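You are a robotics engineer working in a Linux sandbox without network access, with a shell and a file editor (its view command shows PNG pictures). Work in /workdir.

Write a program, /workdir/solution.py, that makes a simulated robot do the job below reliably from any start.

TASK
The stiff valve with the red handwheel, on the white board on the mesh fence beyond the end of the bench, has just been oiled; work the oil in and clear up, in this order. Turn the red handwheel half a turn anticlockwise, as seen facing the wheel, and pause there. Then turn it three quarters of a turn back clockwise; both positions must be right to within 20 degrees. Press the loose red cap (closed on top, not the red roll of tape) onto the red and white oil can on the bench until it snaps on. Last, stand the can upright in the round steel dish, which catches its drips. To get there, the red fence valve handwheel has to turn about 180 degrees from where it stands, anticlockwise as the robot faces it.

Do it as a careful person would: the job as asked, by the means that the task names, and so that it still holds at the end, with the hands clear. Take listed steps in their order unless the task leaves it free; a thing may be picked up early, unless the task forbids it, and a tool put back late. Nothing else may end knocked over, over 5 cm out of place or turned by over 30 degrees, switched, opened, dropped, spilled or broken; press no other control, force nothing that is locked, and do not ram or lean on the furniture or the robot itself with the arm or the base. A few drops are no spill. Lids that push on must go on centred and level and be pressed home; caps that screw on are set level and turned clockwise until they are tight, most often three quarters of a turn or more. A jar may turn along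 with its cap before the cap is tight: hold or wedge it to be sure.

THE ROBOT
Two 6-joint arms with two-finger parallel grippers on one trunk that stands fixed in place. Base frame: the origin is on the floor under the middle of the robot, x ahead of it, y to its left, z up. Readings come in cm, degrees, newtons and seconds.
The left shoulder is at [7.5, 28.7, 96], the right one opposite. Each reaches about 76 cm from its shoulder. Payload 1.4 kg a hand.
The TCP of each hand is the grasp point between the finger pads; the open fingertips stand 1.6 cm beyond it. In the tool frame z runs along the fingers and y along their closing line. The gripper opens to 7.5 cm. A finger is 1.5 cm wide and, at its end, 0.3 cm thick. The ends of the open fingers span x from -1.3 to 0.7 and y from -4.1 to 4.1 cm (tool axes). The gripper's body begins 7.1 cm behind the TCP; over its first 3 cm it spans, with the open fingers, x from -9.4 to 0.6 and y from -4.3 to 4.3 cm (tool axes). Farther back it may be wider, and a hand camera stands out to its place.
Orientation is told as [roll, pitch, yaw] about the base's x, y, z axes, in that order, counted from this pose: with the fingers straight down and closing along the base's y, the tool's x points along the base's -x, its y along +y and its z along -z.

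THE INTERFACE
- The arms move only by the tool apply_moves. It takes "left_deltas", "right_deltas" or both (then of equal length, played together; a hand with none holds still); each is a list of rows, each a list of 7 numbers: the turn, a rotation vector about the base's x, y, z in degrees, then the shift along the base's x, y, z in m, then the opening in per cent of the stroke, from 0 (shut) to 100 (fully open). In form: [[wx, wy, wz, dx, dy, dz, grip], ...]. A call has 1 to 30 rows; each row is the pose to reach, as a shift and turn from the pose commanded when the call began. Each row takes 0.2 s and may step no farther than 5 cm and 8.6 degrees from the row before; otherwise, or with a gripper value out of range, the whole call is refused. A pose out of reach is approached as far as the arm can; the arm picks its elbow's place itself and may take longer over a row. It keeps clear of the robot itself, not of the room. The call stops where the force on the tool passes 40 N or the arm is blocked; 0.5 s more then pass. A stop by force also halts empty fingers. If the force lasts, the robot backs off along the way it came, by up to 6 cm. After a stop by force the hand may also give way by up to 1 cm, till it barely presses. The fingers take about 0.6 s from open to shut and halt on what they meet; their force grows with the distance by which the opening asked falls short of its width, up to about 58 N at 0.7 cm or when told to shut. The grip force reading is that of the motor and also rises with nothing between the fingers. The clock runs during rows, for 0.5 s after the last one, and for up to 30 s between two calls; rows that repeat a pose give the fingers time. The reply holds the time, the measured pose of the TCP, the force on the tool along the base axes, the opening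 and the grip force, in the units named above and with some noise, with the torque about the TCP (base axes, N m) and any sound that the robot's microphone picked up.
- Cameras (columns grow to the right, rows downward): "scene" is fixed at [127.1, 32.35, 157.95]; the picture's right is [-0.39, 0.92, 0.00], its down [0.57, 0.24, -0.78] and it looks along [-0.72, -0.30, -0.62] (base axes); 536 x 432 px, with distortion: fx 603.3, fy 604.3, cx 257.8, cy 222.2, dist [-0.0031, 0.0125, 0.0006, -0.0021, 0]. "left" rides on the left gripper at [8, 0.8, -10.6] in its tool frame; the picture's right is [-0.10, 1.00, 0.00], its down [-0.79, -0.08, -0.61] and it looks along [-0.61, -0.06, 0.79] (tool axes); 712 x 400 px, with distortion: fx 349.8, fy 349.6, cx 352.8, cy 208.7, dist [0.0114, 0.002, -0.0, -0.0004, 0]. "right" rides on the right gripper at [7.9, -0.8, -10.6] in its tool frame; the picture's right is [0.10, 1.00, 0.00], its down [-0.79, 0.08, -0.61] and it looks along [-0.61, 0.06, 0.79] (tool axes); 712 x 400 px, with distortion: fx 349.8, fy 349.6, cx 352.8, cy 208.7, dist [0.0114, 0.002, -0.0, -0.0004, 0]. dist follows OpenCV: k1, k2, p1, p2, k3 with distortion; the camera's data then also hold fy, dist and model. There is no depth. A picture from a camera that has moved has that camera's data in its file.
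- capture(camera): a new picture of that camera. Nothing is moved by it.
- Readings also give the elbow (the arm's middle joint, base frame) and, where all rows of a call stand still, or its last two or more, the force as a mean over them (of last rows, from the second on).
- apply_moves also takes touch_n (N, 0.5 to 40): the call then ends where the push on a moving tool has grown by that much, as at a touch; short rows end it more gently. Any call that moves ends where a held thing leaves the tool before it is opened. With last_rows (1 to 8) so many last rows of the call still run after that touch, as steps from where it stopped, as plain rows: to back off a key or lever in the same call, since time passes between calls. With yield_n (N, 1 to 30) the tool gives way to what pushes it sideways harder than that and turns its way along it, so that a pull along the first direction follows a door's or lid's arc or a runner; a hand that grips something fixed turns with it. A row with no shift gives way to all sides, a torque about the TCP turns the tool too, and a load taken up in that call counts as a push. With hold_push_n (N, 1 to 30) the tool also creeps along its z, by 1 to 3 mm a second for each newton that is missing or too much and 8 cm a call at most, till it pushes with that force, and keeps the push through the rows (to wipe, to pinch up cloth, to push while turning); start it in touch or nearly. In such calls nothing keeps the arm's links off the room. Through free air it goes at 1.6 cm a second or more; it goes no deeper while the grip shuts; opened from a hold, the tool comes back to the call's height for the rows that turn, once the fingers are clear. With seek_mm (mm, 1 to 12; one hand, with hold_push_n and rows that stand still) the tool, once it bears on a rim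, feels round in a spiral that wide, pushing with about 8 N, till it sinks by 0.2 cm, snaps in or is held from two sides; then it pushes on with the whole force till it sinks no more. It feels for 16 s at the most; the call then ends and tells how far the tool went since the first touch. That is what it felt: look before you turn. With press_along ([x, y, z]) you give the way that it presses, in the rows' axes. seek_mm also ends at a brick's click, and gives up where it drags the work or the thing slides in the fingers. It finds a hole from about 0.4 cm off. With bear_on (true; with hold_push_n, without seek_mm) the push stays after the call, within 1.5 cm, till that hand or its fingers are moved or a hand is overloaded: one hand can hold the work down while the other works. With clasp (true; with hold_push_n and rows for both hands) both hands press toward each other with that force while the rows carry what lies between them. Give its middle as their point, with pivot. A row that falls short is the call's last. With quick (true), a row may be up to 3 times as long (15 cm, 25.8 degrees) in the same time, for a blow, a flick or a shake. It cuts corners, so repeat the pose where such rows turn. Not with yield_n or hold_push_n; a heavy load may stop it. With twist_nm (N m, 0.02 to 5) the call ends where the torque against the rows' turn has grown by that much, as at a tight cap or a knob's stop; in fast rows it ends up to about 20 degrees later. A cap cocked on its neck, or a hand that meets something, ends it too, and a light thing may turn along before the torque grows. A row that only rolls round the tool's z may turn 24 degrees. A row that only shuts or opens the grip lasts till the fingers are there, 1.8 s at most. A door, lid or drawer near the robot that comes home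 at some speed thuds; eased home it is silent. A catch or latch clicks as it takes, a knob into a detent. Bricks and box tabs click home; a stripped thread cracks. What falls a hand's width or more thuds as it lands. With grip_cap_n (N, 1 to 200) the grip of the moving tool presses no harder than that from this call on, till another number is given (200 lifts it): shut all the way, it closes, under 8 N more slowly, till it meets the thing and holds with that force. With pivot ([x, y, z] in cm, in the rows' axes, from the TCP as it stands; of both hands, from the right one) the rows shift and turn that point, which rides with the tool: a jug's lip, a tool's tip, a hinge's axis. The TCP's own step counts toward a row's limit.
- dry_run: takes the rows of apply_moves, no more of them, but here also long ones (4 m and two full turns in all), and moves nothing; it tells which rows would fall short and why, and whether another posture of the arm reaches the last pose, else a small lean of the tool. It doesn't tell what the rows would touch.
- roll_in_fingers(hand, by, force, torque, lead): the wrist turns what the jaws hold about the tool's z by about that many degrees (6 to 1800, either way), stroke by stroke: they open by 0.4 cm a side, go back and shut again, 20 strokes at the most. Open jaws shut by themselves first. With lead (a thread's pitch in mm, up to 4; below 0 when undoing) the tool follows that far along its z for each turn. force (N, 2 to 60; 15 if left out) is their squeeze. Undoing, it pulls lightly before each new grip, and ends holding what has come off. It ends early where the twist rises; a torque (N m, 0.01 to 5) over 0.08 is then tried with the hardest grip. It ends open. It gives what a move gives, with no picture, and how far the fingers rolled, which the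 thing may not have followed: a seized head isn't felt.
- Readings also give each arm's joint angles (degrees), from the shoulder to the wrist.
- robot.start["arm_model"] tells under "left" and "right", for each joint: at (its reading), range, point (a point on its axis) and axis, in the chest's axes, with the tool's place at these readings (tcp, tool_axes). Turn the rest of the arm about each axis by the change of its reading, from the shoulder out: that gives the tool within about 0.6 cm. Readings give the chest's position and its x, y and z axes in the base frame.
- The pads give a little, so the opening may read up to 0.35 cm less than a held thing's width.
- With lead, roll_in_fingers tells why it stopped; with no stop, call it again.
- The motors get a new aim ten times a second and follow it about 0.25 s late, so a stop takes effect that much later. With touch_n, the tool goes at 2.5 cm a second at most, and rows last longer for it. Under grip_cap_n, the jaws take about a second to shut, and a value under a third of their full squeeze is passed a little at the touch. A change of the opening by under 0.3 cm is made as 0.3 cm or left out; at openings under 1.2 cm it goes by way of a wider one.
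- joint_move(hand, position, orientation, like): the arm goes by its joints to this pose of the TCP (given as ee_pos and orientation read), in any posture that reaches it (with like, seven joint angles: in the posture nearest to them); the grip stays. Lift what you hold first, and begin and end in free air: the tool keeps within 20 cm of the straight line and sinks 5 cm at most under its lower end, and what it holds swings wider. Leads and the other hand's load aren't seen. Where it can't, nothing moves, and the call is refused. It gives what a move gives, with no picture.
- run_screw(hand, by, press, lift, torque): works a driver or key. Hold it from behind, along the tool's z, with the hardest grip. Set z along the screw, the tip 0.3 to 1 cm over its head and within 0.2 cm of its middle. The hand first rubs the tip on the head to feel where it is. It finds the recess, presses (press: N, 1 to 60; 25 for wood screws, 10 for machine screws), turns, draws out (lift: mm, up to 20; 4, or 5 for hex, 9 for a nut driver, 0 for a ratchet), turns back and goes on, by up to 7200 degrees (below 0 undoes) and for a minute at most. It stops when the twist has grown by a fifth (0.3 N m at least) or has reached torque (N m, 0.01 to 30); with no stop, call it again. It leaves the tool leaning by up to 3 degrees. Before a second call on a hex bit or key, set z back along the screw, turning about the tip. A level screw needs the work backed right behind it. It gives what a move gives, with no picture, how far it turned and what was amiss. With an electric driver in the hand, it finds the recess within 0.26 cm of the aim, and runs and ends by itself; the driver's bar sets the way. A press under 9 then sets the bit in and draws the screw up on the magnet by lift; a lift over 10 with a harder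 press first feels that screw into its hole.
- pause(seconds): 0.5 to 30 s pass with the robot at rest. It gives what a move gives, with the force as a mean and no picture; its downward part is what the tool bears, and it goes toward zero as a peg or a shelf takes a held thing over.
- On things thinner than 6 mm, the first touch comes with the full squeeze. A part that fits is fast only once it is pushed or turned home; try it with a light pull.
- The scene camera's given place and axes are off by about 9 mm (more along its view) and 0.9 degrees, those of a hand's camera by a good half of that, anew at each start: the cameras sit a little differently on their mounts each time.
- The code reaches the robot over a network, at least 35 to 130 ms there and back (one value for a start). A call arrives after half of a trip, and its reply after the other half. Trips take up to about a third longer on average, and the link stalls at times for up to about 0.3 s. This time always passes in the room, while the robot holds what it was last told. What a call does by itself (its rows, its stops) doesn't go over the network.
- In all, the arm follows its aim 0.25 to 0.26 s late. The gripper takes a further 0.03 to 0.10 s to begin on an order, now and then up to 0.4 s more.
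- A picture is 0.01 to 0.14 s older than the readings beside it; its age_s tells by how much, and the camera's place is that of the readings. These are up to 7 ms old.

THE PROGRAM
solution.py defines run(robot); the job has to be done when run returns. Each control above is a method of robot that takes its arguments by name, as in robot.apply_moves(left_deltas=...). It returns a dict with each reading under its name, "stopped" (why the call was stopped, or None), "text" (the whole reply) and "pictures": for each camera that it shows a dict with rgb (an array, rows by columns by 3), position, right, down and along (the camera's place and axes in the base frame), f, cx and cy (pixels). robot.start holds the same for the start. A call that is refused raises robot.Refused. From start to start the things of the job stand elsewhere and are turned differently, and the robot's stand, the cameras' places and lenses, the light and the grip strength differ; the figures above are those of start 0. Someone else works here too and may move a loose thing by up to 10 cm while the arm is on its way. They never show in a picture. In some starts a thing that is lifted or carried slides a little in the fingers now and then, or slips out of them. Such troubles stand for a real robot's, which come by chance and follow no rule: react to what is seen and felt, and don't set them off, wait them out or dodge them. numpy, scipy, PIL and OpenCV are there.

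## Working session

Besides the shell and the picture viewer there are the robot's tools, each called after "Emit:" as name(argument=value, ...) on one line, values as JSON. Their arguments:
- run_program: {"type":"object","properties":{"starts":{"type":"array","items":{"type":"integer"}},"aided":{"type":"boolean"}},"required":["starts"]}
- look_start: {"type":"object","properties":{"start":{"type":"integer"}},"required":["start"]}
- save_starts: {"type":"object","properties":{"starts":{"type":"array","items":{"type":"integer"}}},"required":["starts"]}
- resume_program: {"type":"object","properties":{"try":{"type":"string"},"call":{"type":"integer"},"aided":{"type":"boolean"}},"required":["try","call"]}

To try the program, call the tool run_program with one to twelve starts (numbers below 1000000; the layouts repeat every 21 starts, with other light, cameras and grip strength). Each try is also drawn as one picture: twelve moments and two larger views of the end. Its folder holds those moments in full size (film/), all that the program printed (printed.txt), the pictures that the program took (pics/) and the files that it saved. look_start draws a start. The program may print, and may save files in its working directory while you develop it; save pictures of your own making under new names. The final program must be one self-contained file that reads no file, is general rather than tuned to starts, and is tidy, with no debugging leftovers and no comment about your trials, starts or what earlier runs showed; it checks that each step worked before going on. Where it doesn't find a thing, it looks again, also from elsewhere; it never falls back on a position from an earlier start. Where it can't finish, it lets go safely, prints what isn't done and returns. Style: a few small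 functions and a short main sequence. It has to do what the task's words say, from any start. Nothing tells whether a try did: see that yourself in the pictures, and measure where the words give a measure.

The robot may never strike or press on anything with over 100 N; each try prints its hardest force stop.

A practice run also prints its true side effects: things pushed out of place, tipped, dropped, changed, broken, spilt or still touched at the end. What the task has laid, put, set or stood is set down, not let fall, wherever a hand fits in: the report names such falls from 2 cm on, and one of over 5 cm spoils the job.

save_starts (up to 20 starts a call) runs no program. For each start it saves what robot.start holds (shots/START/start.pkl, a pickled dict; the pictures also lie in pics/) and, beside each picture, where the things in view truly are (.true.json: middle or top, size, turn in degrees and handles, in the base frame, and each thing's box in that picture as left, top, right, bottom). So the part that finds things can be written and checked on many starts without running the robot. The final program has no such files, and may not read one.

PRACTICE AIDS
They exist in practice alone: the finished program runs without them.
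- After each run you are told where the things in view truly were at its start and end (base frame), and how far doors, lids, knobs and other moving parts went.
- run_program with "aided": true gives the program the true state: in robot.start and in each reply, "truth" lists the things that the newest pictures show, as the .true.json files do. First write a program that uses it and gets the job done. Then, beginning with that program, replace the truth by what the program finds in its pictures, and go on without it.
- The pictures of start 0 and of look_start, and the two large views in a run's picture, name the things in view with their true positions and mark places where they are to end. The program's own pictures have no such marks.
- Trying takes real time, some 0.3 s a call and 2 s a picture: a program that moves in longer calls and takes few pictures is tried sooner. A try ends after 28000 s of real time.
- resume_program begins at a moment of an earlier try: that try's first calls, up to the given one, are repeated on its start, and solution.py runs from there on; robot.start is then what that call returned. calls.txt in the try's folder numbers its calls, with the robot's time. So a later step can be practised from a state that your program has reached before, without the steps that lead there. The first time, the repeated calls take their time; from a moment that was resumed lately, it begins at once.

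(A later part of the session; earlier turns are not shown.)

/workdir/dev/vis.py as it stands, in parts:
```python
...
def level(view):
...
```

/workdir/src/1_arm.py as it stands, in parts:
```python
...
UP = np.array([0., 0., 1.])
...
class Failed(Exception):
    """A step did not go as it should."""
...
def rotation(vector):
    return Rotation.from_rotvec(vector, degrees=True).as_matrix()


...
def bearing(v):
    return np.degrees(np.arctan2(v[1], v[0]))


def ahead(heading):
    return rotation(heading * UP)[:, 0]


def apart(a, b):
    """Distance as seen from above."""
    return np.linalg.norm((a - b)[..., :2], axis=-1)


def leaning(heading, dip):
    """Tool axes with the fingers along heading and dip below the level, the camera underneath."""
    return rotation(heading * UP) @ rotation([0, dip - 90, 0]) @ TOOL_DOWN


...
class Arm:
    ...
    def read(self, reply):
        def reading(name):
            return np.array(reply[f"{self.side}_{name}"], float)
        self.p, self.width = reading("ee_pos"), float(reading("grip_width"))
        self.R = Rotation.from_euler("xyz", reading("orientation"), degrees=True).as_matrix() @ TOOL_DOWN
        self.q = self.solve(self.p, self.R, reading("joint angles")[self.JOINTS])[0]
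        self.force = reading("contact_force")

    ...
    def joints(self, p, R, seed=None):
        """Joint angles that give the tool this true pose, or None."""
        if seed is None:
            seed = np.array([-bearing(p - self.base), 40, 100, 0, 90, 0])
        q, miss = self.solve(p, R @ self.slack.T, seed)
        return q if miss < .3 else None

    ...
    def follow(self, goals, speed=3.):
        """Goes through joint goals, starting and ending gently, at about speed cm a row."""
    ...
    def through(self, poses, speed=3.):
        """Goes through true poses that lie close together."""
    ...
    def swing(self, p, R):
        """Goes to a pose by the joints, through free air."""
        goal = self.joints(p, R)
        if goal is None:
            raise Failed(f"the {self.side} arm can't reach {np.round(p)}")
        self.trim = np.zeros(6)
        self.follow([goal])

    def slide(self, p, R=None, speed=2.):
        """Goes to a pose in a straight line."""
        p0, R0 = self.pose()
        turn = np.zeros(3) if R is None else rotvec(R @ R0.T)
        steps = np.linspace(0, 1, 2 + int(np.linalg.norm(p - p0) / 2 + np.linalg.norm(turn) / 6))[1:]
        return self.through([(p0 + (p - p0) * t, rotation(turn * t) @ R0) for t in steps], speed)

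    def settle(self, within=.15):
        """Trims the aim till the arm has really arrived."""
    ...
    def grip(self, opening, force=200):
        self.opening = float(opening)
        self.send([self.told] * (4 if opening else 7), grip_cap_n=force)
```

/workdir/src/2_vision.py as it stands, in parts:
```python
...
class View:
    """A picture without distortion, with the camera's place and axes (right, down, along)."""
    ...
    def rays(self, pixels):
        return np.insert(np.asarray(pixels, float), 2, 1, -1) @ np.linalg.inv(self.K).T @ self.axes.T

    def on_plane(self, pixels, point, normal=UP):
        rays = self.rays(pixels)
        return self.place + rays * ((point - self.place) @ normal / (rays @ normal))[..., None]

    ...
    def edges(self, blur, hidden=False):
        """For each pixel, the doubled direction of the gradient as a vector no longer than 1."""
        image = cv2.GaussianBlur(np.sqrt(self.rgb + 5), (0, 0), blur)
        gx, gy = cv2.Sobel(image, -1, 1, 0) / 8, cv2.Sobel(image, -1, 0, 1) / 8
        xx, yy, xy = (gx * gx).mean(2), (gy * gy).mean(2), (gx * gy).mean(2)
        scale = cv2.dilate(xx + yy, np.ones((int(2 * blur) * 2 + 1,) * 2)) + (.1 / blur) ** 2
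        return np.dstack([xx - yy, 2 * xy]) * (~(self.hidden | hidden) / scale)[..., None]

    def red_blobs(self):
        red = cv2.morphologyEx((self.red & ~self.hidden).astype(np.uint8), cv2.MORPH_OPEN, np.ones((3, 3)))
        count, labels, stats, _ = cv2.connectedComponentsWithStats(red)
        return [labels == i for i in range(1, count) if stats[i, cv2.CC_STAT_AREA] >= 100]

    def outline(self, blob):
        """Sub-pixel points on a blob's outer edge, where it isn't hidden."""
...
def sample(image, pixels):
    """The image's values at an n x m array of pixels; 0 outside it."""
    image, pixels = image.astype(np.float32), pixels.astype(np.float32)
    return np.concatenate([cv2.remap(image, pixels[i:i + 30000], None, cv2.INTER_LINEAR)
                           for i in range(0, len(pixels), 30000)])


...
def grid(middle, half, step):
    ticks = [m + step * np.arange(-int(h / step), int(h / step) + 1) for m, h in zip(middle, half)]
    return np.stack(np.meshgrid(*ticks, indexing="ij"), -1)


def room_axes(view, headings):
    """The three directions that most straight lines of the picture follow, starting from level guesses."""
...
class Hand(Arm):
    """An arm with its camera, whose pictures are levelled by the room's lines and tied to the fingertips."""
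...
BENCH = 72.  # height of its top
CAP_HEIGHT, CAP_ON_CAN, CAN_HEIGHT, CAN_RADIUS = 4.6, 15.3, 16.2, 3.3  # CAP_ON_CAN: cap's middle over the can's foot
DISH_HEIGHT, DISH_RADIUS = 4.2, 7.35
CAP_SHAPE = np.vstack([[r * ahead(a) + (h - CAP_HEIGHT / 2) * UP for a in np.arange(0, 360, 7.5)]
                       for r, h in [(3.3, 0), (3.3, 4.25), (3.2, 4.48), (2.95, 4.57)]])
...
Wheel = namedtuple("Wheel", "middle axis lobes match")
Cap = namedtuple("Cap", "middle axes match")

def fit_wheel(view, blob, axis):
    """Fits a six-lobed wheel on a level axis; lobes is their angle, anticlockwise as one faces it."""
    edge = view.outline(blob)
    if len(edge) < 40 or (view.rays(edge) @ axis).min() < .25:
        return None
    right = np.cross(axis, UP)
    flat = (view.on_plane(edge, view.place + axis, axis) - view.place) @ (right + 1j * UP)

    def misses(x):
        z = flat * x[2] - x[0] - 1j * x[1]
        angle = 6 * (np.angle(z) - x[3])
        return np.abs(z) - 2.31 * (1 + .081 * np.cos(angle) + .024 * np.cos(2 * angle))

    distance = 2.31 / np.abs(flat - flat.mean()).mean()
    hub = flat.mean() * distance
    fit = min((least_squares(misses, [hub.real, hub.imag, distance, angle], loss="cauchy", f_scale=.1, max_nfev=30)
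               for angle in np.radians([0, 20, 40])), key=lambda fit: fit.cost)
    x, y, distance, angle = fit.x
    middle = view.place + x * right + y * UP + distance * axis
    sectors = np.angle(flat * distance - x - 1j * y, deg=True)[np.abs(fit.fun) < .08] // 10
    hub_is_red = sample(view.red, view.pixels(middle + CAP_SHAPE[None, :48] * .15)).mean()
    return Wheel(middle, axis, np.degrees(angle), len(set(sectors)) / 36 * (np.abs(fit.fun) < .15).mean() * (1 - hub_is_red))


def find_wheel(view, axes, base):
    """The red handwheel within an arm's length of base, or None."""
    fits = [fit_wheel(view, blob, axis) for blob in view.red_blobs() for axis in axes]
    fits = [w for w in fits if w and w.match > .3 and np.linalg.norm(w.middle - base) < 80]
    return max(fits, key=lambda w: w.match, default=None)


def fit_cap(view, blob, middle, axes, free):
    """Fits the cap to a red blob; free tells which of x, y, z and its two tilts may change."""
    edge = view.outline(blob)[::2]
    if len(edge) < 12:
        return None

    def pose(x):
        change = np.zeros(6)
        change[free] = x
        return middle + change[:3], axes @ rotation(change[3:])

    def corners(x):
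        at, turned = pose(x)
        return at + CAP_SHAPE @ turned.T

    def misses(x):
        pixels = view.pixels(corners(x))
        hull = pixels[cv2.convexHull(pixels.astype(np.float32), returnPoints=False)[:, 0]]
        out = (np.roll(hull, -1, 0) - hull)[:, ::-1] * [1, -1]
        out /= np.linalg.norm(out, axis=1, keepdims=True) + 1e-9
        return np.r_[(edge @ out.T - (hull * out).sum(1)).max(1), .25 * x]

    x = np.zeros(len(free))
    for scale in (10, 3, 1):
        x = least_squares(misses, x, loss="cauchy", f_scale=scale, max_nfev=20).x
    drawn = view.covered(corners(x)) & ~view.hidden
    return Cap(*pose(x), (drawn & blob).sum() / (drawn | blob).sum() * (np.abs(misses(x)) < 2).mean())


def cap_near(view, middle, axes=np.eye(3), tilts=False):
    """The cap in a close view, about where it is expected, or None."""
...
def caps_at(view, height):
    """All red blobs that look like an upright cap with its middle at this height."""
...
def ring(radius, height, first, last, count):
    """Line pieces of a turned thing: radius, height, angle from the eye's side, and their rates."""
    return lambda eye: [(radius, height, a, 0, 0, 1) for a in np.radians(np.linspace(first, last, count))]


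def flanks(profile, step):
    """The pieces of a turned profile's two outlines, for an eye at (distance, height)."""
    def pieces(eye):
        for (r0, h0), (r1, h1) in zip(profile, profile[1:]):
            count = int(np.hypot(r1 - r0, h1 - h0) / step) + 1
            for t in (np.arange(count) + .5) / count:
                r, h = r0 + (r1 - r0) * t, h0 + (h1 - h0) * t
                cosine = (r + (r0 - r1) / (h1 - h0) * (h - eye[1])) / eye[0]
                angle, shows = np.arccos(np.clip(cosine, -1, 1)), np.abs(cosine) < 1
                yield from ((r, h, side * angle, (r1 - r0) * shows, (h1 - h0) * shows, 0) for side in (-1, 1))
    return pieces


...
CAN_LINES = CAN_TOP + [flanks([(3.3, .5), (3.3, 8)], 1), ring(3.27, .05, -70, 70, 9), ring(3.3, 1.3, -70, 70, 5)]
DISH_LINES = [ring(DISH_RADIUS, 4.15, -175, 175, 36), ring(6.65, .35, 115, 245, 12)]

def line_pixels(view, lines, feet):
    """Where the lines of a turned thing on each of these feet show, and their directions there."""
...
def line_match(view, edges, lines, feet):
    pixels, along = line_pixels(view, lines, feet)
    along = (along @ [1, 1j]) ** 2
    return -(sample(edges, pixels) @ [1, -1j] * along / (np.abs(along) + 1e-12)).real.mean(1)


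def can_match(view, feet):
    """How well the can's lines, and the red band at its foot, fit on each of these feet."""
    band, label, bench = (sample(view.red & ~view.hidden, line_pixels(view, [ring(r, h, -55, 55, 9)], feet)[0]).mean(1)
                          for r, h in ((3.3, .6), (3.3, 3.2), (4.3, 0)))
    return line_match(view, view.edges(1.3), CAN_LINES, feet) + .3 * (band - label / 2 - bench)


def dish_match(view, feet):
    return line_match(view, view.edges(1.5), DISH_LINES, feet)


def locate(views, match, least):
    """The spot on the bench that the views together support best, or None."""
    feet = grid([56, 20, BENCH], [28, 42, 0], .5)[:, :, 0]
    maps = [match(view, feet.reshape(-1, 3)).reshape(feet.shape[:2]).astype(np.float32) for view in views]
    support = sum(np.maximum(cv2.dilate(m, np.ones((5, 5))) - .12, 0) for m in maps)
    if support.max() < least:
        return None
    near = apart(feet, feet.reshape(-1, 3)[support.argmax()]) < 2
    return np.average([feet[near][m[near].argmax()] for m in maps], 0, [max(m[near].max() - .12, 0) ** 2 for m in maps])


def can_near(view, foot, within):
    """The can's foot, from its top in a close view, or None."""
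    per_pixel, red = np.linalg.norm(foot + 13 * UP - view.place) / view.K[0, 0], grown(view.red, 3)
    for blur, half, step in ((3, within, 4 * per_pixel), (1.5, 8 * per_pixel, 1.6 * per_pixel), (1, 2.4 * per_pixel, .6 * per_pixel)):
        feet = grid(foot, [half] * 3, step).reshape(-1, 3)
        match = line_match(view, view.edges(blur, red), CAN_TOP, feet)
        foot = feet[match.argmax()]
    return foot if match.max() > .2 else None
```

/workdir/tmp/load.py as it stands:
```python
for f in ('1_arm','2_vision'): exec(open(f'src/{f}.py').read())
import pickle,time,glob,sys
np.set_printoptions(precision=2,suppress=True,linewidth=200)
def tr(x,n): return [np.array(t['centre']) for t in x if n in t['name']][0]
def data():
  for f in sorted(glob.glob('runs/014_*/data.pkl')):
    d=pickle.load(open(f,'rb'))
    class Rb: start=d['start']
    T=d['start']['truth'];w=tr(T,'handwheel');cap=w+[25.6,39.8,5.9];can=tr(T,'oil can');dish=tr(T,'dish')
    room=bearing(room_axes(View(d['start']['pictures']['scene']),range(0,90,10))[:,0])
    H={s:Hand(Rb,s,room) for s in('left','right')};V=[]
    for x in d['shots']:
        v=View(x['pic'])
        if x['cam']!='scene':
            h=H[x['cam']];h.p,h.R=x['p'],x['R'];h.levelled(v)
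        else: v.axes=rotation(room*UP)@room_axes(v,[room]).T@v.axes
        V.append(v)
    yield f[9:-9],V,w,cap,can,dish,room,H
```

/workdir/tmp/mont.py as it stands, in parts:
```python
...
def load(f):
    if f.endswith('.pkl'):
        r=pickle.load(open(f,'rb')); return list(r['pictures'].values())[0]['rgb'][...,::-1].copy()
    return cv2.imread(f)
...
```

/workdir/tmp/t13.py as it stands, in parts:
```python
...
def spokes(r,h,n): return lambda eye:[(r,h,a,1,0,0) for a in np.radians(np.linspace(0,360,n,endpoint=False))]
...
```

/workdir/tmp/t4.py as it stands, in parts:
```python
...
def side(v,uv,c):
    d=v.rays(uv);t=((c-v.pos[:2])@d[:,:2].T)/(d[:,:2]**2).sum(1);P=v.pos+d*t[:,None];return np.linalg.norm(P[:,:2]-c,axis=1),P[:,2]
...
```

```bash
cd /workdir; python - <<'E'
s=open('src/2_vision.py').read()
a=s.index('def fit_wheel');b=s.index('def fit_cap')
s=s[:a]+'''def fit_wheel(view, blob, axis):
    """Fits a six-lobed wheel on a level axis; lobes is their angle, anticlockwise as one faces it."""
    edge = view.outline(blob)
    if len(edge) < 40 or (view.rays(edge) @ axis).min() < .25:
        return None
    right = np.cross(axis, UP)
    flat = (view.on_plane(edge, view.place + axis, axis) - view.place) @ (right + 1j * UP)
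    slant = flat.mean()

    def misses(x):
        z = flat * x[2] - x[0] - 1j * x[1]
        angle, thickness = 6 * (np.angle(z) - x[3]), .25 * np.abs((z.conj() * slant).real / z)
        return np.abs(z) - thickness - 2.31 * (1 + .081 * np.cos(angle) + .024 * np.cos(2 * angle))

    distance = 2.31 / np.abs(flat - slant).mean()
    start, pixel = [slant.real * distance, slant.imag * distance, distance], distance * (1 + abs(slant) ** 2) / view.K[0, 0]
    fit = min((least_squares(misses, start + [angle], loss="cauchy", f_scale=2 * pixel, max_nfev=30)
               for angle in np.radians([0, 20, 40])), key=lambda fit: fit.cost)
    x, y, distance, angle = fit.x
    middle = view.place + x * right + y * UP + distance * axis
    close = np.abs(fit.fun) < min(.05 + 1.2 * pixel, .25)
    sectors = set(np.angle(flat * distance - x - 1j * y, deg=True)[close] // 15)
    red_hub = sample(view.red, view.pixels(middle + CAP_SHAPE[None, :48] * .15)).mean()
    return Wheel(middle, axis, np.degrees(angle), len(sectors) / 24 * close.mean() * (red_hub < .7))


def find_wheel(view, axes, base):
    """The red handwheel within an arm's length of base, or None."""
    fits = [fit_wheel(view, blob, axis) for blob in view.red_blobs() for axis in axes]
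    fits = [w for w in fits if w and w.match > .45 and np.linalg.norm(w.middle - base) < 80]
    return max(fits, key=lambda w: w.match, default=None)


'''+s[b:]
s=s.replace('''def flanks(profile, step):''','''def spokes(radius, height):
    return lambda eye: [(radius, height, a, 1, 0, 0) for a in np.radians(np.arange(0, 360, 30))]


def flanks(profile, step):''')
s=s.replace("ring(6.65, .35, 115, 245, 12)]","ring(6.65, .35, 115, 245, 12), spokes(1.5, .3), spokes(2.8, .3)]")
a=s.index('def can_match');b=s.index('def can_near')
s=s[:a]+'''def can_match(view, feet):
    """How well the can's lines, and the red band at its foot, fit on each of these feet."""
    band, label, bench = (sample(view.red & ~view.hidden, line_pixels(view, [ring(r, h, -55, 55, 9)], feet)[0]).mean(1)
                          for r, h in ((3.3, .6), (3.3, 3.2), (4.3, 0)))
    return line_match(view, view.edges(1.3), CAN_LINES, feet) * band * (1 - label ** 2) * (1 - bench) - .02


def dish_match(view, feet):
    return line_match(view, view.edges(1.7), DISH_LINES, feet) - .1


def locate(views, match, least):
    """The one spot on the bench that the views together support, or None."""
    feet = grid([56, 20, BENCH], [28, 42, 0], .5)[:, :, 0]
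    maps = [np.maximum(match(view, feet.reshape(-1, 3)), 0).reshape(feet.shape[:2]) for view in views]
    support = sum(cv2.dilate(m, np.ones((5, 5))) for m in maps)
    off = apart(feet, feet.reshape(-1, 3)[support.argmax()])
    if support.max() < max(least, 1.5 * support[off > 6].max()):
        return None
    near = off < 2
    return np.average([feet[near][m[near].argmax()] for m in maps], 0, [m[near].max() ** 2 for m in maps])


def bench_edge(views, spot, outward):
    """How far from a spot on the bench its first long straight edge lies that way."""
    steps, along = np.arange(4, 30, .25), np.cross(outward, UP)
    points = spot + steps[:, None, None] * outward + np.arange(-8, 8.5, .5)[:, None] * along
    support = 0
    for view in views:
        pixels = view.pixels(points)
        way = ((view.pixels(points + .01 * along) - pixels) @ [1, 1j]) ** 2
        match = -(sample(view.edges(1.3), pixels) @ [1, -1j] * way / (np.abs(way) + 1e-12)).real.mean(1)
        support = support + cv2.dilate(np.maximum(match - .2, 0), np.ones((7, 1)))[:, 0]
    return steps[support > .5].min(initial=np.inf) + 1


'''+s[b:]
open('src/2_vision.py','w').write(s)
E
cat > tmp/t12.py <<'E'
exec(open('tmp/load.py').read())
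for name,V,w,cap,can,dish,room,H in data():
    W=[fit_wheel(V[0],b,ahead(room+90*k)) for b in V[0].red_blobs() for k in range(4)];W=sorted([x for x in W if x],key=lambda x:-x.match)
    f=lambda a,b:None if a is None else (a-b)[:2].round(1)
    print(name,'wheel',W[0].middle-w,W[0].axis[:2],'%.0f'%(W[0].lobes%60),np.array([x.match for x in W[:3]]),'can',f(locate(V[1:4],can_match,.12),can),f(locate(V[2:4],can_match,.12),can),'dish',f(locate(V[1:4],dish_match,.2),dish),f(locate(V[2:4],dish_match,.2),dish),'edge',[float(bench_edge(V[1:4],cap-2.3*UP,ahead(room%90+a))) for a in(180,90)])
E
python tmp/t12.py
```

```text
start0 wheel [-0.73  0.99  1.4 ] [ 0.72 -0.7 ] 14 [0.89 0.04 0.  ] can [0.2 0.2] [0.2 0.2] dish [-0.1  0.2] [-0.2 -0. ] edge [7.75, inf]
start1 wheel [-1.32  0.56  2.59] [ 0.7  -0.71] 19 [0.7  0.04 0.04] can [0.7 1. ] [0.6 1.2] dish [0.3 0.8] [-0.2  0.8] edge [7.25, inf]
start11 wheel [-1.11  0.68  1.7 ] [ 0.71 -0.71] 12 [0.77 0.04 0.04] can [ 0.6 -0.7] [-0.2 -1. ] dish [ 0.1 -1. ] [-0.1 -1.6] edge [8.0, inf]
start2 wheel [-0.89  0.31  1.34] [ 0.7  -0.72] 10 [0.76 0.29 0.04] can [ 0.5 -0.5] [ 0.7 -0.5] dish [ 0.5 -0.1] [0.4 0. ] edge [8.0, inf]
start3 wheel [-1.47  1.08  2.43] [ 0.71 -0.71] 2 [0.71 0.04 0.04] can [0.1 0.6] [0.  0.8] dish [0.2 0.4] [0.2 0.4] edge [7.25, inf]
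start4 wheel [-0.95  0.76  1.74] [ 0.71 -0.7 ] 4 [0.83 0.2  0.  ] can [0.4 0.5] [0.4 0.6] dish [0.4 0.3] [0.3 0.4] edge [7.0, inf]
start5 wheel [-1.22  0.62  2.18] [ 0.72 -0.7 ] 16 [0.76 0.04 0.04] can [ 0.4 -0.5] [ 0.3 -0.6] dish [ 0.  -0.4] [-0.  -1.1] edge [8.0, inf]
start6 wheel [-0.98  0.38  1.86] [ 0.71 -0.71] 3 [0.82 0.04 0.04] can [0.5 0.2] [0.6 0.3] dish [0.7 0.2] [0.8 0.4] edge [7.25, inf]
start7 wheel [-1.3   1.15  3.11] [ 0.7  -0.71] 21 [0.75 0.04 0.  ] can [0.4 0.8] [0.5 1.1] dish [-0.2 -0. ] [-1.  -0.2] edge [6.75, inf]
start8 wheel [-1.54  0.79  2.77] [ 0.7  -0.71] 9 [0.83 0.25 0.  ] can [-0.1  0.6] [-0.1  0.7] dish [-0.2  0.1] [-0.3  0.7] edge [7.5, inf]
start9 wheel [-0.55  0.22  0.63] [ 0.71 -0.7 ] 8 [0.95 0.27 0.04] can [ 0.3 -0.6] [ 0.3 -1. ] dish [ 0.3 -0.9] [ 0.1 -1.2] edge [8.75, inf]
```

```bash
cd /workdir; cat > src/3_job.py <<'E'


# ---------------------------------------------------------------- the workplace

LOOKOUTS = {  # TCP, heading and dip of poses from which a hand's camera sees the fence or the bench
    "fence": [([30, -26, 96], -35, 80), ([28, -30, 92], -50, 65), ([30, -22, 92], -20, 68)],
    "left": [([32, 26, 106], -12, 70), ([42, 36, 104], -30, 72), ([40, 14, 106], 5, 76)],
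    "right": [([35, -10, 105], 50, 60), ([50, -14, 103], 70, 66), ([32, -8, 103], 35, 64)],
}


def lookout(hand, name, turn=0):
    p, heading, dip = LOOKOUTS[name][turn % len(LOOKOUTS[name])]
    hand.swing(np.array(p, float), leaning(heading, dip))


class Cell:
    """The two hands, and where the things on the bench were last seen."""

    def __init__(self, robot):
        self.robot = robot
        self.room = bearing(room_axes(View(robot.start["pictures"]["scene"]), range(0, 90, 10))[:, 0])
        self.directions = [ahead(self.room + turn) for turn in (0, 90, 180, 270)]
        self.left, self.right = self.hands = [Hand(robot, side, self.room) for side in ("left", "right")]
        self.cap = self.can = self.dish = None
        self.edges = []

    def views(self):
        scene = View(self.robot.capture(camera="scene")["pictures"]["scene"])
        scene.axes = rotation(self.room * UP) @ room_axes(scene, [self.room]).T @ scene.axes
        return [scene] + [hand.look() for hand in self.hands]

    def find(self, name, views):
        if name == "can":
            return locate(views, can_match, .12)
        if name == "dish":
            return locate(views, dish_match, .2)
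        caps = [cap for view in views for cap in caps_at(view, BENCH + CAP_HEIGHT / 2)]
        return agreed(caps)

    def survey(self, *names):
        """Withdraws both hands and looks, from one place after another, till it has seen all these things."""
        views = []
        for turn in range(3):
            for hand in self.hands:
                lookout(hand, hand.side, turn)
            views += self.views()
            found = {name: self.find(name, views) for name in names}
            missing = [name for name in names if found[name] is None]
            if not missing:
                vars(self).update(found)
                return views
        raise Failed(f"the {missing[0]} is not to be seen")

    def check_unmoved(self, *names):
        """Looks without moving, and fails if one of these things is seen somewhere else."""
        views = self.views()
        for name in names:
            place = self.find(name, views)
            if place is not None and apart(place, getattr(self, name)) > 2.5:
                setattr(self, name, place)
                raise Failed(f"the {name} has been moved")


def agreed(caps):
    """The place that most of these sightings of the cap agree on, or None."""
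    groups = [[other for other in caps if apart(other.middle, cap.middle) < 3] for cap in caps]
    best = max(groups, key=lambda group: sum(cap.match for cap in group), default=[])
    if sum(cap.match for cap in best) < .7:
        return None
    return np.average([cap.middle for cap in best], 0, [cap.match ** 4 for cap in best])


# ---------------------------------------------------------------- the valve

def wheel_pose(wheel, roll, back=0.):
    """The tool at the wheel, rolled clockwise about its axis; it comes from above, as the arm can't hold it level."""
    R = rotation(wheel.axis * (roll - 12)) @ leaning(bearing(wheel.axis), 43)
    return wheel.middle + R @ [.3, 0, .8 - back], R


def roll_about(hand, wheel, first, last):
    hand.through([wheel_pose(wheel, roll) for roll in np.linspace(first, last, 2 + int(abs(last - first) / 5))])


def see_wheel(hand, wheel):
    for _ in range(3):
        seen = find_wheel(hand.look(), [wheel.axis], hand.base)
        if seen and np.linalg.norm(seen.middle - wheel.middle) < 7:
            return seen
        hand.slide(hand.pose()[0] - hand.R[:, 2])
    raise Failed("the handwheel is lost from sight")


def approach_wheel(cell):
    hand = cell.right
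    for turn in range(3):
        lookout(hand, "fence", turn)
        wheel = find_wheel(hand.look(), cell.directions, hand.base)
        if wheel:
            break
    else:
        raise Failed("the handwheel is not to be seen")
    hand.swing(wheel_pose(wheel, 0, 10)[0] + 10 * UP, leaning(bearing(wheel.axis), 58))
    for back in (9, 4):
        hand.place(*wheel_pose(wheel, 0, back), within=.5)
        wheel = see_wheel(hand, wheel)
    hand.place(*wheel_pose(wheel, 0), within=.3)
    return see_wheel(hand, wheel)


def turn_wheel(hand, wheel, angle):
    """Turns the wheel anticlockwise in strokes short enough to follow its lobes; returns it and what is left."""
    for _ in range(16):
        if abs(angle) < 5:
            return wheel, angle
        stroke = angle / np.ceil(abs(angle) / 50) + 2 * np.sign(angle)
        roll_about(hand, wheel, 0, stroke / 2)
        hand.settle(.3)
        hand.grip(0)
        if 4.4 < hand.width < 5.6:
            roll_about(hand, wheel, stroke / 2, -stroke / 2)
        else:
            roll_about(hand, wheel, stroke / 2, stroke / 2)
        hand.grip(100)
        roll_about(hand, wheel, -stroke / 2, 0)
        before, wheel = wheel, see_wheel(hand, wheel)
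        angle -= (wheel.lobes - before.lobes - .55 * stroke + 30) % 60 - 30 + .55 * stroke
    raise Failed("the handwheel doesn't follow the hand")


def work_valve(cell):
    hand, wheel, short = cell.right, approach_wheel(cell), 0.
    for angle in (180, -270):
        wheel, short = turn_wheel(hand, wheel, angle + short)
        hand.read(cell.robot.pause(seconds=3))
    hand.slide(*wheel_pose(wheel, 0, 9))
    hand.slide(wheel_pose(wheel, 0, 10)[0] + 12 * UP, leaning(bearing(wheel.axis), 58))


# ---------------------------------------------------------------- grasping

def box(low, high):
    return np.stack(np.meshgrid(*[np.linspace(a, b, 2 + int((b - a) / 2)) for a, b in zip(low, high)]), -1).reshape(-1, 3)


HAND_SHAPE = np.vstack([box((-1.3, -4.3, -1), (.7, 4.3, 1.6)), box((-4, -5.3, -4), (.8, 5.3, -1)),
                        box((-8, -6.3, -7), (.9, 6.3, -4)), box((-9.4, -4.3, -26), (.6, 4.3, -7)),
                        box((0, -2, -15), (6, 2, -12)),
                        [(x, y, z) for x, z in ((9.7, -9.3), (6.3, -11.9), (11.1, -11.2), (7.8, -13.8)) for y in (-3, 0, 3)]])
Grasp = namedtuple("Grasp", "hand R offset")  # offset: from the cap's middle to the TCP


def clearance(cell, p, R, posts):
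    """The gap between the hand and the bench or these posts (foot, radius, height), less what is uncertain."""
    points = p + HAND_SHAPE @ R.T
    gaps = points[:, 2] - BENCH
    for spot, outward in cell.edges:
        gaps = np.maximum(gaps, (points - spot) @ outward - .5)
    for foot, radius, height in posts:
        gaps = np.minimum(gaps, np.maximum(apart(points, foot) - radius - 1, points[:, 2] - foot[2] - height))
    return gaps.min()


def plan_grasp(cell, hand, cap, height, dips, posts):
    """The steepest and clearest way for this hand to grip under or at the cap, or None."""
    best, best_merit = None, -np.inf
    for swerve in range(-30, 41, 10):
        heading = bearing(cap - hand.base) + swerve
        for dip in dips:
            R, offset = leaning(heading, dip), height * UP - .3 * ahead(heading)
            poses = [cap + offset + along * ahead(heading) + up * UP for along, up in ((0, 0), (-4, 3), (.7, 0), (-4, 20))]
            gap = min(clearance(cell, p, R, posts) for p in poses[:2])
            merit = min(gap, 2.5) + dip / 8 - abs(swerve) / 25
            if gap > .9 and merit > best_merit and all(hand.joints(p, R) is not None for p in poses):
                best, best_merit = Grasp(hand, R, offset), merit
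    return best


def see_cap(hand, middle, axes=np.eye(3), tilts=False):
    cap = cap_near(hand.look(), middle, axes, tilts)
    if cap is None or np.linalg.norm(cap.middle - middle) > 4:
        raise Failed("the cap is not where it was")
    return cap


def take(cell, grasp, cap, *watched):
    """Comes down behind the cap, moves in by sight and grips."""
    hand, R, offset = grasp
    back = -ahead(bearing(R[:, 2]))
    hand.swing(cap + 4 * back + max(95 - cap[2], 9) * UP, R)
    cell.check_unmoved(*watched)
    hand.place(cap + offset + 4.5 * back + 2.5 * UP, R, within=.5)
    cap = see_cap(hand, cap).middle
    hand.place(cap + offset + 4 * back + .5 * UP, R, within=.2)
    cap = see_cap(hand, cap).middle
    hand.place(cap + offset, R, speed=1)
    hand.grip(0, force=45)
    if not 6 < hand.width < 6.9:
        raise Failed("the grip missed")
    return cap


def withdraw(hand):
    """Opens the hand, draws it back and raises it over everything on the bench."""
    hand.push = 0.
    hand.follow([hand.q])
    hand.grip(100)
    p, R = hand.pose()
    p = p - 5 * ahead(bearing(R[:, 2])) + UP
    hand.slide(p, speed=1.5)
    hand.slide(p + max(97 - p[2], 0) * UP)


def sink(hand, most):
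    """Lowers the hand step by step till what it holds bears on something."""
    p, lag = hand.pose()[0], hand.p[2] - hand.pose()[0][2]
    for depth in np.arange(.4, most, .4):
        hand.slide(p - depth * UP)
        if hand.p[2] - p[2] + depth - lag > .65:
            return hand.slide(np.r_[p[:2], hand.p[2] - .3])
    raise Failed("nothing is felt underneath")


# ---------------------------------------------------------------- the cap

def see_can(hand, foot, within):
    foot = can_near(hand.look(), foot, within)
    if foot is None:
        raise Failed("the can is not where it was")
    return foot


def seat_cap(cell, hand, cap):
    """Carries the gripped cap over the can and lowers it on, centred and level."""
    hand.slide(hand.pose()[0] + 21.5 * UP)
    can, (p, R) = cell.can, hand.pose()
    held = see_cap(hand, hand.p - .8 * UP, tilts=True)
    R = rotation((bearing(can - hand.base) - bearing(R[:, 2])) * UP) @ R
    back = -ahead(bearing(R[:, 2]))
    in_hand = held.middle - hand.p, held.axes
    in_hand = [(hand.R @ hand.slack).T @ part for part in in_hand]
    R = rotation(np.degrees(np.cross((R @ in_hand[1])[:, 2], UP))) @ R
    hand.slide(can + 22 * UP + 8 * back, R)
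    cell.check_unmoved("can")
    can = see_can(hand, can, 2.5)
    for height in (19.6, 17.4, 16.5):
        hand.place(can + height * UP - R @ in_hand[0], R, within=.15, speed=1)
        view = hand.look()
        held = cap_near(view, hand.p + view.tool @ in_hand[0], view.tool @ in_hand[1], tilts=True)
        if held is None:
            raise Failed("the cap is not in the hand")
        if held.match > .8:
            in_hand = view.tool.T @ (held.middle - hand.p), view.tool.T @ held.axes
            R = rotation(np.degrees(np.cross((R @ in_hand[1])[:, 2], UP))) @ R
        seen = can_near(view, can, .8)
        can = can if seen is None else seen
    hand.place(can + 16.3 * UP - R @ in_hand[0], R)
    sink(hand, 3.5)
    cell.can = np.r_[can[:2], BENCH]
    return hand.p + R @ in_hand[0]


def press(hand):
    """Pushes straight down, harder and harder, and tells whether the cap was heard to snap on."""
    (p, R), heard = hand.pose(), ""
    while "snap" not in heard and hand.push < 24:
        hand.push += 2
        if np.abs(hand.aim - hand.q).max() > 12.5 or apart(hand.p, p) > 1.2:
            break
        goal = hand.joints(np.r_[p[:2], hand.p[2]], R, hand.goal)
        hand.trim = hand.trim + .3 * (goal - hand.q)
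        heard = hand.follow([goal], speed=1)
    hand.push = 0.
    hand.follow([hand.joints(p, R, hand.goal)])
    return "snap" in heard


def cap_can(cell):
    views = cell.survey("cap", "can", "dish")
    foot = cell.cap - CAP_HEIGHT / 2 * UP
    cell.edges = [(foot + bench_edge(views, foot, way) * way, way) for way in cell.directions if way @ foot < -20]
    cell.edges = [edge for edge in cell.edges if np.isfinite(edge[0]).all()]
    posts = [(cell.can, CAN_RADIUS, CAN_HEIGHT), (cell.dish, DISH_RADIUS, DISH_HEIGHT)]
    grasp = (plan_grasp(cell, cell.left, cell.cap, .8, range(52, 30, -3), posts)
             or plan_grasp(cell, cell.right, cell.cap, .8, range(52, 8, -3), posts))
    if grasp is None:
        raise Failed("no hand can get at the cap")
    hand = grasp.hand
    cap = seat_cap(cell, hand, take(cell, grasp, cell.cap, "cap", "can"))
    snapped = hand is cell.left and press(hand)
    withdraw(hand)
    if not snapped:
        cell.survey("can", "dish")
        cap = cell.can + CAP_ON_CAN * UP
        take(cell, plan_grasp(cell, cell.left, cap, .8, range(61, 30, -3), []), cap, "can")
        snapped = press(cell.left)
        withdraw(cell.left)
    if not snapped:
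        raise Failed("the cap doesn't snap on")


# ---------------------------------------------------------------- the dish

def stand_in_dish(cell):
    hand = cell.left
    cell.survey("can", "dish")
    cap = cell.can + CAP_ON_CAN * UP
    grasp = plan_grasp(cell, hand, cap, -4, range(25, 14, -3), [(cell.dish, DISH_RADIUS, DISH_HEIGHT)])
    cap = take(cell, grasp, cap, "can")
    p, R = hand.pose()
    hand.push = -3.
    hand.follow([hand.goal])
    hand.place(p + 3 * UP, within=.3)
    hand.place(p + 7 * UP, within=.3)
    R = rotation((bearing(cell.dish - hand.base) - bearing(R[:, 2])) * UP) @ R
    over = np.r_[cell.dish[:2], p[2] + 7]
    hand.place(over, R, within=.3)
    cell.check_unmoved("dish")
    hand.place(over - 5.5 * UP, within=.3)
    sink(hand, 3.5)
    withdraw(hand)
    cell.survey("dish")


def run(robot):
    cell = Cell(robot)
    steps = [("turning the handwheel", work_valve), ("capping the can", cap_can), ("standing the can in the dish", stand_in_dish)]
    for done, (_, step) in enumerate(steps):
        try:
            step(cell)
        except Failed as why:
            print(f"Stopped because {why}. Not done:", ", ".join(name for name, _ in steps[done:]))
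            return
    print("All done.")
E
cat > src/hooks.py <<'E'


# ---- practice hooks
import pickle, functools, traceback
np.set_printoptions(precision=2, suppress=True, linewidth=220)
LOG = open("log.txt", "w"); STATE = dict(truth={}, n=0, t=0, views=[])
def log(*a): print("%6.1f" % STATE["t"], *a, file=LOG, flush=True)
def note(reply):
    STATE["t"] = reply.get("time_s", STATE["t"])
    for l in reply.get("text", "").split("\n"):
        if l.startswith(("heard", "stopped")): log("   !!", l)
    for t in reply.get("truth") or []:
        k = {"lid": "cap", "penetrating oil can": "can", "steel parts dish": "dish", "red fence valve handwheel": "wheel"}.get(t["name"])
        if k: STATE["truth"][k] = t
def T(*ks): return " ".join(f"{k}={STATE['truth'][k]['centre']}" + (f"@{STATE['truth'][k]['now']}" if k == "wheel" else "") for k in ks if k in STATE["truth"])
class Spy:
    def __init__(s, robot): s.r = robot; s.start = robot.start; s.Refused = robot.Refused; note(robot.start)
    def __getattr__(s, k):
        def call(**a):
            r = getattr(s.r, k)(**a); note(r); STATE["n"] += 1; return r
        return call
def short(x):
    if isinstance(x, Grasp): return f"Grasp({x.hand.side} h{bearing(x.R[:,2]):.0f} sw{bearing(x.R[:,2])-bearing(STATE['truth'].get('cap',{}).get('centre',[0,0,0])-x.hand.base):.0f} dip{-np.degrees(np.arcsin(x.R[2,2])):.0f})"
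    if isinstance(x, Cap): return f"Cap({x.middle} tilt{x.axes[:2,2]*57.3} m{x.match:.2f})"
    if isinstance(x, Wheel): return f"Wheel({x.middle} {x.lobes%60:.1f} m{x.match:.2f})"
    if isinstance(x, tuple): return "(" + ", ".join(map(short, x)) + ")"
    if isinstance(x, list): return f"[{len(x)}]"
    if isinstance(x, float): return "%.2f" % x
    return str(x)[:60] if isinstance(x, (np.ndarray, str, bool, int, type(None), np.bool_)) else "."
def trace(owner, name, *truths):
    f = owner[name] if isinstance(owner, dict) else getattr(owner, name)
    @functools.wraps(f)
    def g(*a, **k):
        try: r = f(*a, **k)
        except Exception as e:
            log(f"#{STATE['n']}", name, "RAISED", repr(e)[:150]); raise
        h = next((x for x in a if isinstance(x, Arm)), None)
        log(f"#{STATE['n']}", name, *[x for x in a if isinstance(x, str)], "->", short(r), f"| {h.side[0]} p{h.p} w{h.width} F{h.force} trim{h.trim.round(1)}" if h else "", "|", T(*truths)); return r
    owner.__setitem__(name, g) if isinstance(owner, dict) else setattr(owner, name, g)
G = globals()
for n, ts in dict(see_wheel=["wheel"], turn_wheel=["wheel"], cap_near=["cap"], can_near=["can"], plan_grasp=[], take=["cap", "can"], sink=["cap", "can"],
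                  press=["cap", "can"], withdraw=["cap", "can"], seat_cap=["cap", "can"], bench_edge=[], **G.get("EXTRA", {})).items():
    if n in G: trace(G, n, *ts)
trace(Cell, "find", "cap", "can", "dish"); trace(Arm, "settle"); trace(Arm, "grip", "cap", "can")
_look = Hand.look
def look(s):
    v = _look(s); STATE["views"].append(dict(n=STATE["n"], side=s.side, rgb=v.rgb.astype(np.uint8), K=v.K, place=v.place, axes=v.axes, hidden=np.packbits(v.hidden), tool=v.tool, p=s.p, width=s.width, truth=dict(STATE["truth"])))
    return v
Hand.look = look
_run = run
def run(robot):
    try: _run(Spy(robot))
    except Exception: traceback.print_exc(limit=-4)
    pickle.dump(STATE["views"], open("views.pkl", "wb"))
E
cat > build.sh <<'E'
#!/bin/sh
cd /workdir
cat src/1_arm.py src/2_vision.py src/3_job.py > solution.py
for f in "$@"; do cat src/$f.py >> solution.py; done
python -m py_compile solution.py && wc -l solution.py
E
chmod +x build.sh; ./build.sh hooks
```

```text
918 solution.py
```

Emit:
run_program(starts=[10,4,17], aided=true)

```text
start 10: the program ran to its end; ended at 141 s after 99 calls; force stops 0; side effects: oil spray/cap is still touched; picture: runs/015_start10/film.png
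truly, at the start (base frame, cm): red fence valve handwheel middle [40.9, -31.3, 68.4], turned to 360.0 degrees (shut 0.0, open 1440.0); penetrating oil can middle [48.8, 20.8, 80.1], turned -46.0 degrees; steel parts dish middle [49.6, 41.6, 74.1], turned -78.0 degrees; red tie tab middle [52.5, -33.1, 76.9], turned to -0.0 degrees (shut 0.0, open 25.0)
truly, at the end (base frame, cm): red fence valve handwheel middle [40.9, -31.3, 68.4], turned to 268.6 degrees (shut 0.0, open 1440.0); penetrating oil can middle [48.8, 20.8, 80.1], turned -46.0 degrees; steel parts dish middle [49.6, 41.6, 74.1], turned -78.0 degrees; lid middle [66.8, 8.1, 75.1], turned 133.0 degrees; brass test port cap middle [79.3, 15.4, 78.9], turned 135.0 degrees; insulating tape middle [94.8, 28.3, 72.9], turned 135.0 degrees; white valve adapter middle [68.9, 51.3, 74.8], turned -150.0 degrees
truly, parts that move: red fence valve handwheel turns from 0 (shut) to 1440 (open) degrees: 360 at the start, 268.6 to 542.3 on the way, 268.6 at the end; red tie tab turns from 0 (shut) to 25 (open) degrees: -0 at the start, -0 to -0 on the way, -0 at the end; yellow cable tie tail turns from 0 (shut) to 30 (open) degrees: -0 at the start, -0 to -0 on the way, -0 at the end; green bench valve handwheel turns from 0 (shut) to 1440 (open) degrees: 0 at the start, 0 to 0 on the way, 0 at the end
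solution.py:811: RuntimeWarning: invalid value encountered in multiply
  cell.edges = [(foot + bench_edge(views, foot, way) * way, way) for way in cell.directions if way @ foot < -20]
Stopped because the left arm can't reach [67.  8. 87.]. Not done: capping the can, standing the can in the dish

start 4: the program ran to its end; ended at 131 s after 88 calls; force stops 0; side effects: none; picture: runs/015_start4/film.png
truly, at the start (base frame, cm): red fence valve handwheel middle [44.5, -34.8, 68.4], turned to 360.0 degrees (shut 0.0, open 1440.0); penetrating oil can middle [65.1, 11.2, 80.1], turned 135.0 degrees; steel parts dish middle [53.1, 36.3, 74.1], turned -22.0 degrees; red tie tab middle [56.1, -36.6, 76.9], turned to -0.0 degrees (shut 0.0, open 25.0)
truly, at the end (base frame, cm): red fence valve handwheel middle [44.5, -34.8, 68.4], turned to 270.1 degrees (shut 0.0, open 1440.0); penetrating oil can middle [65.1, 11.2, 80.1], turned 135.0 degrees; steel parts dish middle [53.1, 36.3, 74.1], turned -22.0 degrees; red tie tab middle [56.1, -36.6, 76.9], turned to -0.0 degrees (shut 0.0, open 25.0)
truly, parts that move: red fence valve handwheel turns from 0 (shut) to 1440 (open) degrees: 360 at the start, 270.1 to 539.7 on the way, 270.1 at the end; red tie tab turns from 0 (shut) to 25 (open) degrees: -0 at the start, -0 to -0 on the way, -0 at the end; yellow cable tie tail turns from 0 (shut) to 30 (open) degrees: -0 at the start, -0 to -0 on the way, -0 at the end
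solution.py:811: RuntimeWarning: invalid value encountered in multiply
  cell.edges = [(foot + bench_edge(views, foot, way) * way, way) for way in cell.directions if way @ foot < -20]
Stopped because no hand can get at the cap. Not done: capping the can, standing the can in the dish

start 17: the program ran to its end; ended at 125 s after 84 calls; force stops 0; side effects: none; picture: runs/015_start17/film.png
truly, at the start (base frame, cm): red fence valve handwheel middle [48.0, -38.4, 68.4], turned to 360.0 degrees (shut 0.0, open 1440.0); penetrating oil can middle [65.3, 12.0, 80.1], turned -120.0 degrees; steel parts dish middle [51.7, 26.8, 74.1], turned 63.0 degrees; red tie tab middle [59.6, -40.2, 76.9], turned to -0.0 degrees (shut 0.0, open 25.0)
truly, at the end (base frame, cm): red fence valve handwheel middle [48.0, -38.4, 68.4], turned to 269.8 degrees (shut 0.0, open 1440.0); penetrating oil can middle [65.3, 12.0, 80.1], turned -120.0 degrees; steel parts dish middle [51.7, 26.8, 74.1], turned 63.0 degrees
truly, parts that move: red fence valve handwheel turns from 0 (shut) to 1440 (open) degrees: 360 at the start, 269.8 to 536.8 on the way, 269.8 at the end; red tie tab turns from 0 (shut) to 25 (open) degrees: -0 at the start, -0 to -0 on the way, -0 at the end; yellow cable tie tail turns from 0 (shut) to 30 (open) degrees: -0 at the start, -0 to -0 on the way, -0 at the end
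solution.py:811: RuntimeWarning: invalid value encountered in multiply
  cell.edges = [(foot + bench_edge(views, foot, way) * way, way) for way in cell.directions if way @ foot < -20]
Stopped because no hand can get at the cap. Not done: capping the can, standing the can in the dish
```

```bash
cd /workdir; grep -v -E 'settle|grip' runs/015_start10/log.txt | cut -c1-210; echo; grep -E 'grip' runs/015_start10/log.txt | head -4 | cut -c1-200; tail -8 runs/015_start4/log.txt | cut -c1-210;  tail -8 runs/015_start17/log.txt | cut -c1-210
```

```text
   5.8 #5 see_wheel -> Wheel([ 40.73 -30.9   68.4 ] 12.3 m0.95) | r p[ 35.66 -25.58  76.11] w7.51 F[-2.2 -0.5  2.6] trim[0. 0. 0. 0. 0. 0.] | wheel=[40.9, -31.3, 68.4]@360.0
   7.3 #7 see_wheel -> Wheel([ 40.88 -31.22  68.  ] 12.0 m0.99) | r p[ 39.4  -28.77  70.51] w7.51 F[-1.6  0.4 -0.2] trim[0. 0. 0. 0. 0. 0.] | wheel=[40.9, -31.3, 68.4]@360.0
   8.6 #9 see_wheel -> Wheel([ 40.83 -31.07  67.8 ] 12.2 m1.00) | r p[ 41.11 -31.59  67.39] w7.51 F[-3.4 -0.4  4.3] trim[0. 0. 0. 0. 0. 0.] | wheel=[40.9, -31.3, 68.4]@360.0
  18.7 #16 see_wheel -> Wheel([ 40.79 -31.16  67.87] 0.2 m1.00) | r p[ 40.34 -31.62  66.36] w7.48 F[ 1.3  0.7 -3.3] trim[-0.3  0.4  0.5 -0.7 -0.5  0.3] | wheel=[40.9, -31.3, 68.4]@408.3
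  28.1 #22 see_wheel -> Wheel([ 40.72 -31.16  67.88] 46.8 m1.00) | r p[ 40.31 -31.65  66.38] w7.48 F[ 3.   1.5 -5.4] trim[-0.3  0.4  0.5 -0.7 -0.5  0.3] | wheel=[40.9, -31.3, 68.4]@454.8
  37.8 #28 see_wheel -> Wheel([ 40.73 -31.06  67.83] 31.7 m0.98) | r p[ 40.25 -31.66  66.4 ] w7.48 F[ 2.4  0.3 -0.6] trim[-0.3  0.4  0.5 -0.7 -0.5  0.3] | wheel=[40.9, -31.3, 68.4]@499.8
  48.0 #36 see_wheel -> Wheel([ 40.79 -31.13  67.88] 14.2 m1.00) | r p[ 40.78 -31.51  66.88] w7.51 F[ 2.6  1.7 -4.1] trim[-0.1 -0.2  0.2 -0.6 -0.3  0.2] | wheel=[40.9, -31.3, 68.4]@542.2
  48.0 #36 turn_wheel -> (Wheel([ 40.79 -31.13  67.88] 14.2 m1.00), -1.95) | r p[ 40.78 -31.51  66.88] w7.51 F[ 2.6  1.7 -4.1] trim[-0.1 -0.2  0.2 -0.6 -0.3  0.2] | wheel=[40.9, -31.3, 68.4]@542.2
  61.0 #43 see_wheel -> Wheel([ 40.76 -30.97  67.84] 27.0 m0.98) | r p[ 41.26 -31.48  67.49] w7.48 F[-1.2 -1.8  3.7] trim[-0.1 -0.2  0.2 -0.6 -0.3  0.2] | wheel=[40.9, -31.3, 68.4]@495.1
  70.4 #49 see_wheel -> Wheel([ 40.81 -31.02  67.77] 40.7 m0.99) | r p[ 41.35 -31.3   67.27] w7.51 F[-1.3 -0.9  2.4] trim[-0.1 -0.2  0.2 -0.6 -0.3  0.2] | wheel=[40.9, -31.3, 68.4]@448.6
  80.0 #55 see_wheel -> Wheel([ 40.8 -31.   67.8] 54.3 m1.00) | r p[ 41.37 -31.39  67.32] w7.51 F[-1.9 -1.1  2.5] trim[-0.1 -0.2  0.2 -0.6 -0.3  0.2] | wheel=[40.9, -31.3, 68.4]@402.4
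  89.4 #61 see_wheel -> Wheel([ 40.76 -31.    67.82] 9.6 m1.00) | r p[ 41.26 -31.32  67.3 ] w7.48 F[-0.9 -1.4  2.5] trim[-0.1 -0.2  0.2 -0.6 -0.3  0.2] | wheel=[40.9, -31.3, 68.4]@357.4
  98.8 #67 see_wheel -> Wheel([ 40.78 -30.94  67.81] 23.1 m0.99) | r p[ 41.39 -31.3   67.36] w7.48 F[-2.1 -1.2  1.9] trim[-0.1 -0.2  0.2 -0.6 -0.3  0.2] | wheel=[40.9, -31.3, 68.4]@311.1
 107.6 #73 see_wheel -> Wheel([ 40.8  -31.01  67.77] 40.7 m0.99) | r p[ 41.4  -31.34  67.31] w7.51 F[-2.5 -0.7  3.1] trim[-0.1 -0.2  0.2 -0.6 -0.3  0.2] | wheel=[40.9, -31.3, 68.4]@268.6
 107.6 #73 turn_wheel -> (Wheel([ 40.8  -31.01  67.77] 40.7 m0.99), 1.48) | r p[ 41.4  -31.34  67.31] w7.51 F[-2.5 -0.7  3.1] trim[-0.1 -0.2  0.2 -0.6 -0.3  0.2] | wheel=[40.9, -31.3, 68.4]@268.6
 120.7 #81 find cap -> [66.81  8.26 74.3 ]  | can=[48.8, 20.8, 80.1] dish=[49.6, 41.6, 74.1]
 120.7 #81 find can -> [49.24 20.76 72.  ]  | can=[48.8, 20.8, 80.1] dish=[49.6, 41.6, 74.1]
 120.7 #81 find dish -> [49.96 41.66 72.  ]  | can=[48.8, 20.8, 80.1] dish=[49.6, 41.6, 74.1]
 120.7 #81 bench_edge -> inf  | 
 120.7 #81 bench_edge -> 7.75  | 
 120.7 #81 plan_grasp -> Grasp(left h-10 sw92 dip52) | l p[ 31.85  26.   105.8 ] w7.51 F[ 2.9 -1.4  3.3] trim[0. 0. 0. 0. 0. 0.] | 
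 126.2 #85 find cap -> [66.66  8.38 74.3 ]  | cap=[66.5, 8.5, 74.3] can=[48.8, 20.8, 80.1] dish=[49.6, 41.6, 74.1]
 126.2 #85 find can -> [48.69 20.9  72.  ]  | cap=[66.5, 8.5, 74.3] can=[48.8, 20.8, 80.1] dish=[49.6, 41.6, 74.1]
 131.2 #88 cap_near -> Cap([66.91  7.96 74.81] tilt[0. 0.] m0.93)  | cap=[66.5, 8.5, 74.3]
 133.6 #92 cap_near -> Cap([66.87  7.93 74.89] tilt[0. 0.] m0.88)  | cap=[66.5, 8.5, 74.3]
 141.4 #99 take cap can -> [66.87  7.93 74.89]  | cap=[66.8, 8.1, 75.1] can=[48.8, 20.8, 80.1]
 141.4 #99 seat_cap RAISED Failed("the left arm can't reach [67.  8. 87.]")

  13.2 #12 grip -> None | r p[ 41.06 -31.23  67.  ] w4.9 F[-1.3  1.6  1.1] trim[-0.3  0.4  0.5 -0.7 -0.5  0.3] | can=[48.8, 20.8, 80.1]
  17.1 #14 grip -> None | r p[ 40.99 -31.67  67.46] w7.48 F[0.  0.5 2.7] trim[-0.3  0.4  0.5 -0.7 -0.5  0.3] | can=[48.8, 20.8, 80.1]
  22.6 #18 grip -> None | r p[ 41.15 -31.34  67.12] w5.17 F[1.2 0.9 2.5] trim[-0.3  0.4  0.5 -0.7 -0.5  0.3] | can=[48.8, 20.8, 80.1]
  26.5 #20 grip -> None | r p[ 40.64 -31.89  67.28] w7.48 F[-0.5  0.2  1.7] trim[-0.3  0.4  0.5 -0.7 -0.5  0.3] | can=[48.8, 20.8, 80.1]
 117.3 #80 turn_wheel -> (Wheel([ 44.03 -34.38  68.79] 42.1 m0.96), -0.07) | r p[ 44.26 -34.64  68.21] w7.49 F[-2.5 -1.1  2. ] trim[ 0.2  0.5 -0.2  0.   0.6  0.3] | wheel=[44.5, -34.8, 68.4]@270.1
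 130.3 #88 find cap -> [70.6   6.11 74.3 ]  | can=[65.1, 11.2, 80.1] dish=[53.1, 36.3, 74.1]
 130.3 #88 find can -> [65.65 11.96 72.  ]  | can=[65.1, 11.2, 80.1] dish=[53.1, 36.3, 74.1]
 130.3 #88 find dish -> [53.44 36.84 72.  ]  | can=[65.1, 11.2, 80.1] dish=[53.1, 36.3, 74.1]
 130.3 #88 bench_edge -> inf  | 
 130.3 #88 bench_edge -> 7.75  | 
 130.3 #88 plan_grasp -> None | l p[ 31.78  26.04 105.62] w7.49 F[ 2.4 -1.8  1.4] trim[0. 0. 0. 0. 0. 0.] | 
 130.3 #88 plan_grasp -> None | r p[ 35.14 -10.16 104.53] w7.49 F[ 2.3 -0.2  0.8] trim[0. 0. 0. 0. 0. 0.] | 
 112.1 #76 turn_wheel -> (Wheel([ 47.74 -38.09  69.26] 42.0 m0.99), -0.02) | r p[ 47.83 -38.67  68.6 ] w7.46 F[-3.1 -1.5  4.1] trim[-0.3  0.3  0.2 -0.2 -0.4  0.1] | wheel=[48.0, -38.4, 68.4]@269.8
 125.2 #84 find cap -> [74.37  2.32 74.3 ]  | can=[65.3, 12.0, 80.1] dish=[51.7, 26.8, 74.1]
 125.2 #84 find can -> [66.99 14.48 72.  ]  | can=[65.3, 12.0, 80.1] dish=[51.7, 26.8, 74.1]
 125.2 #84 find dish -> [51.44 26.19 72.  ]  | can=[65.3, 12.0, 80.1] dish=[51.7, 26.8, 74.1]
 125.2 #84 bench_edge -> inf  | 
 125.2 #84 bench_edge -> 7.00  | 
 125.2 #84 plan_grasp -> None | l p[ 32.02  25.89 106.05] w7.49 F[ 0.7 -0.1  0. ] trim[0. 0. 0. 0. 0. 0.] | 
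 125.2 #84 plan_grasp -> None | r p[ 35.27 -10.07 104.27] w7.46 F[ 2.1  1.  -1.6] trim[0. 0. 0. 0. 0. 0.] | 
```

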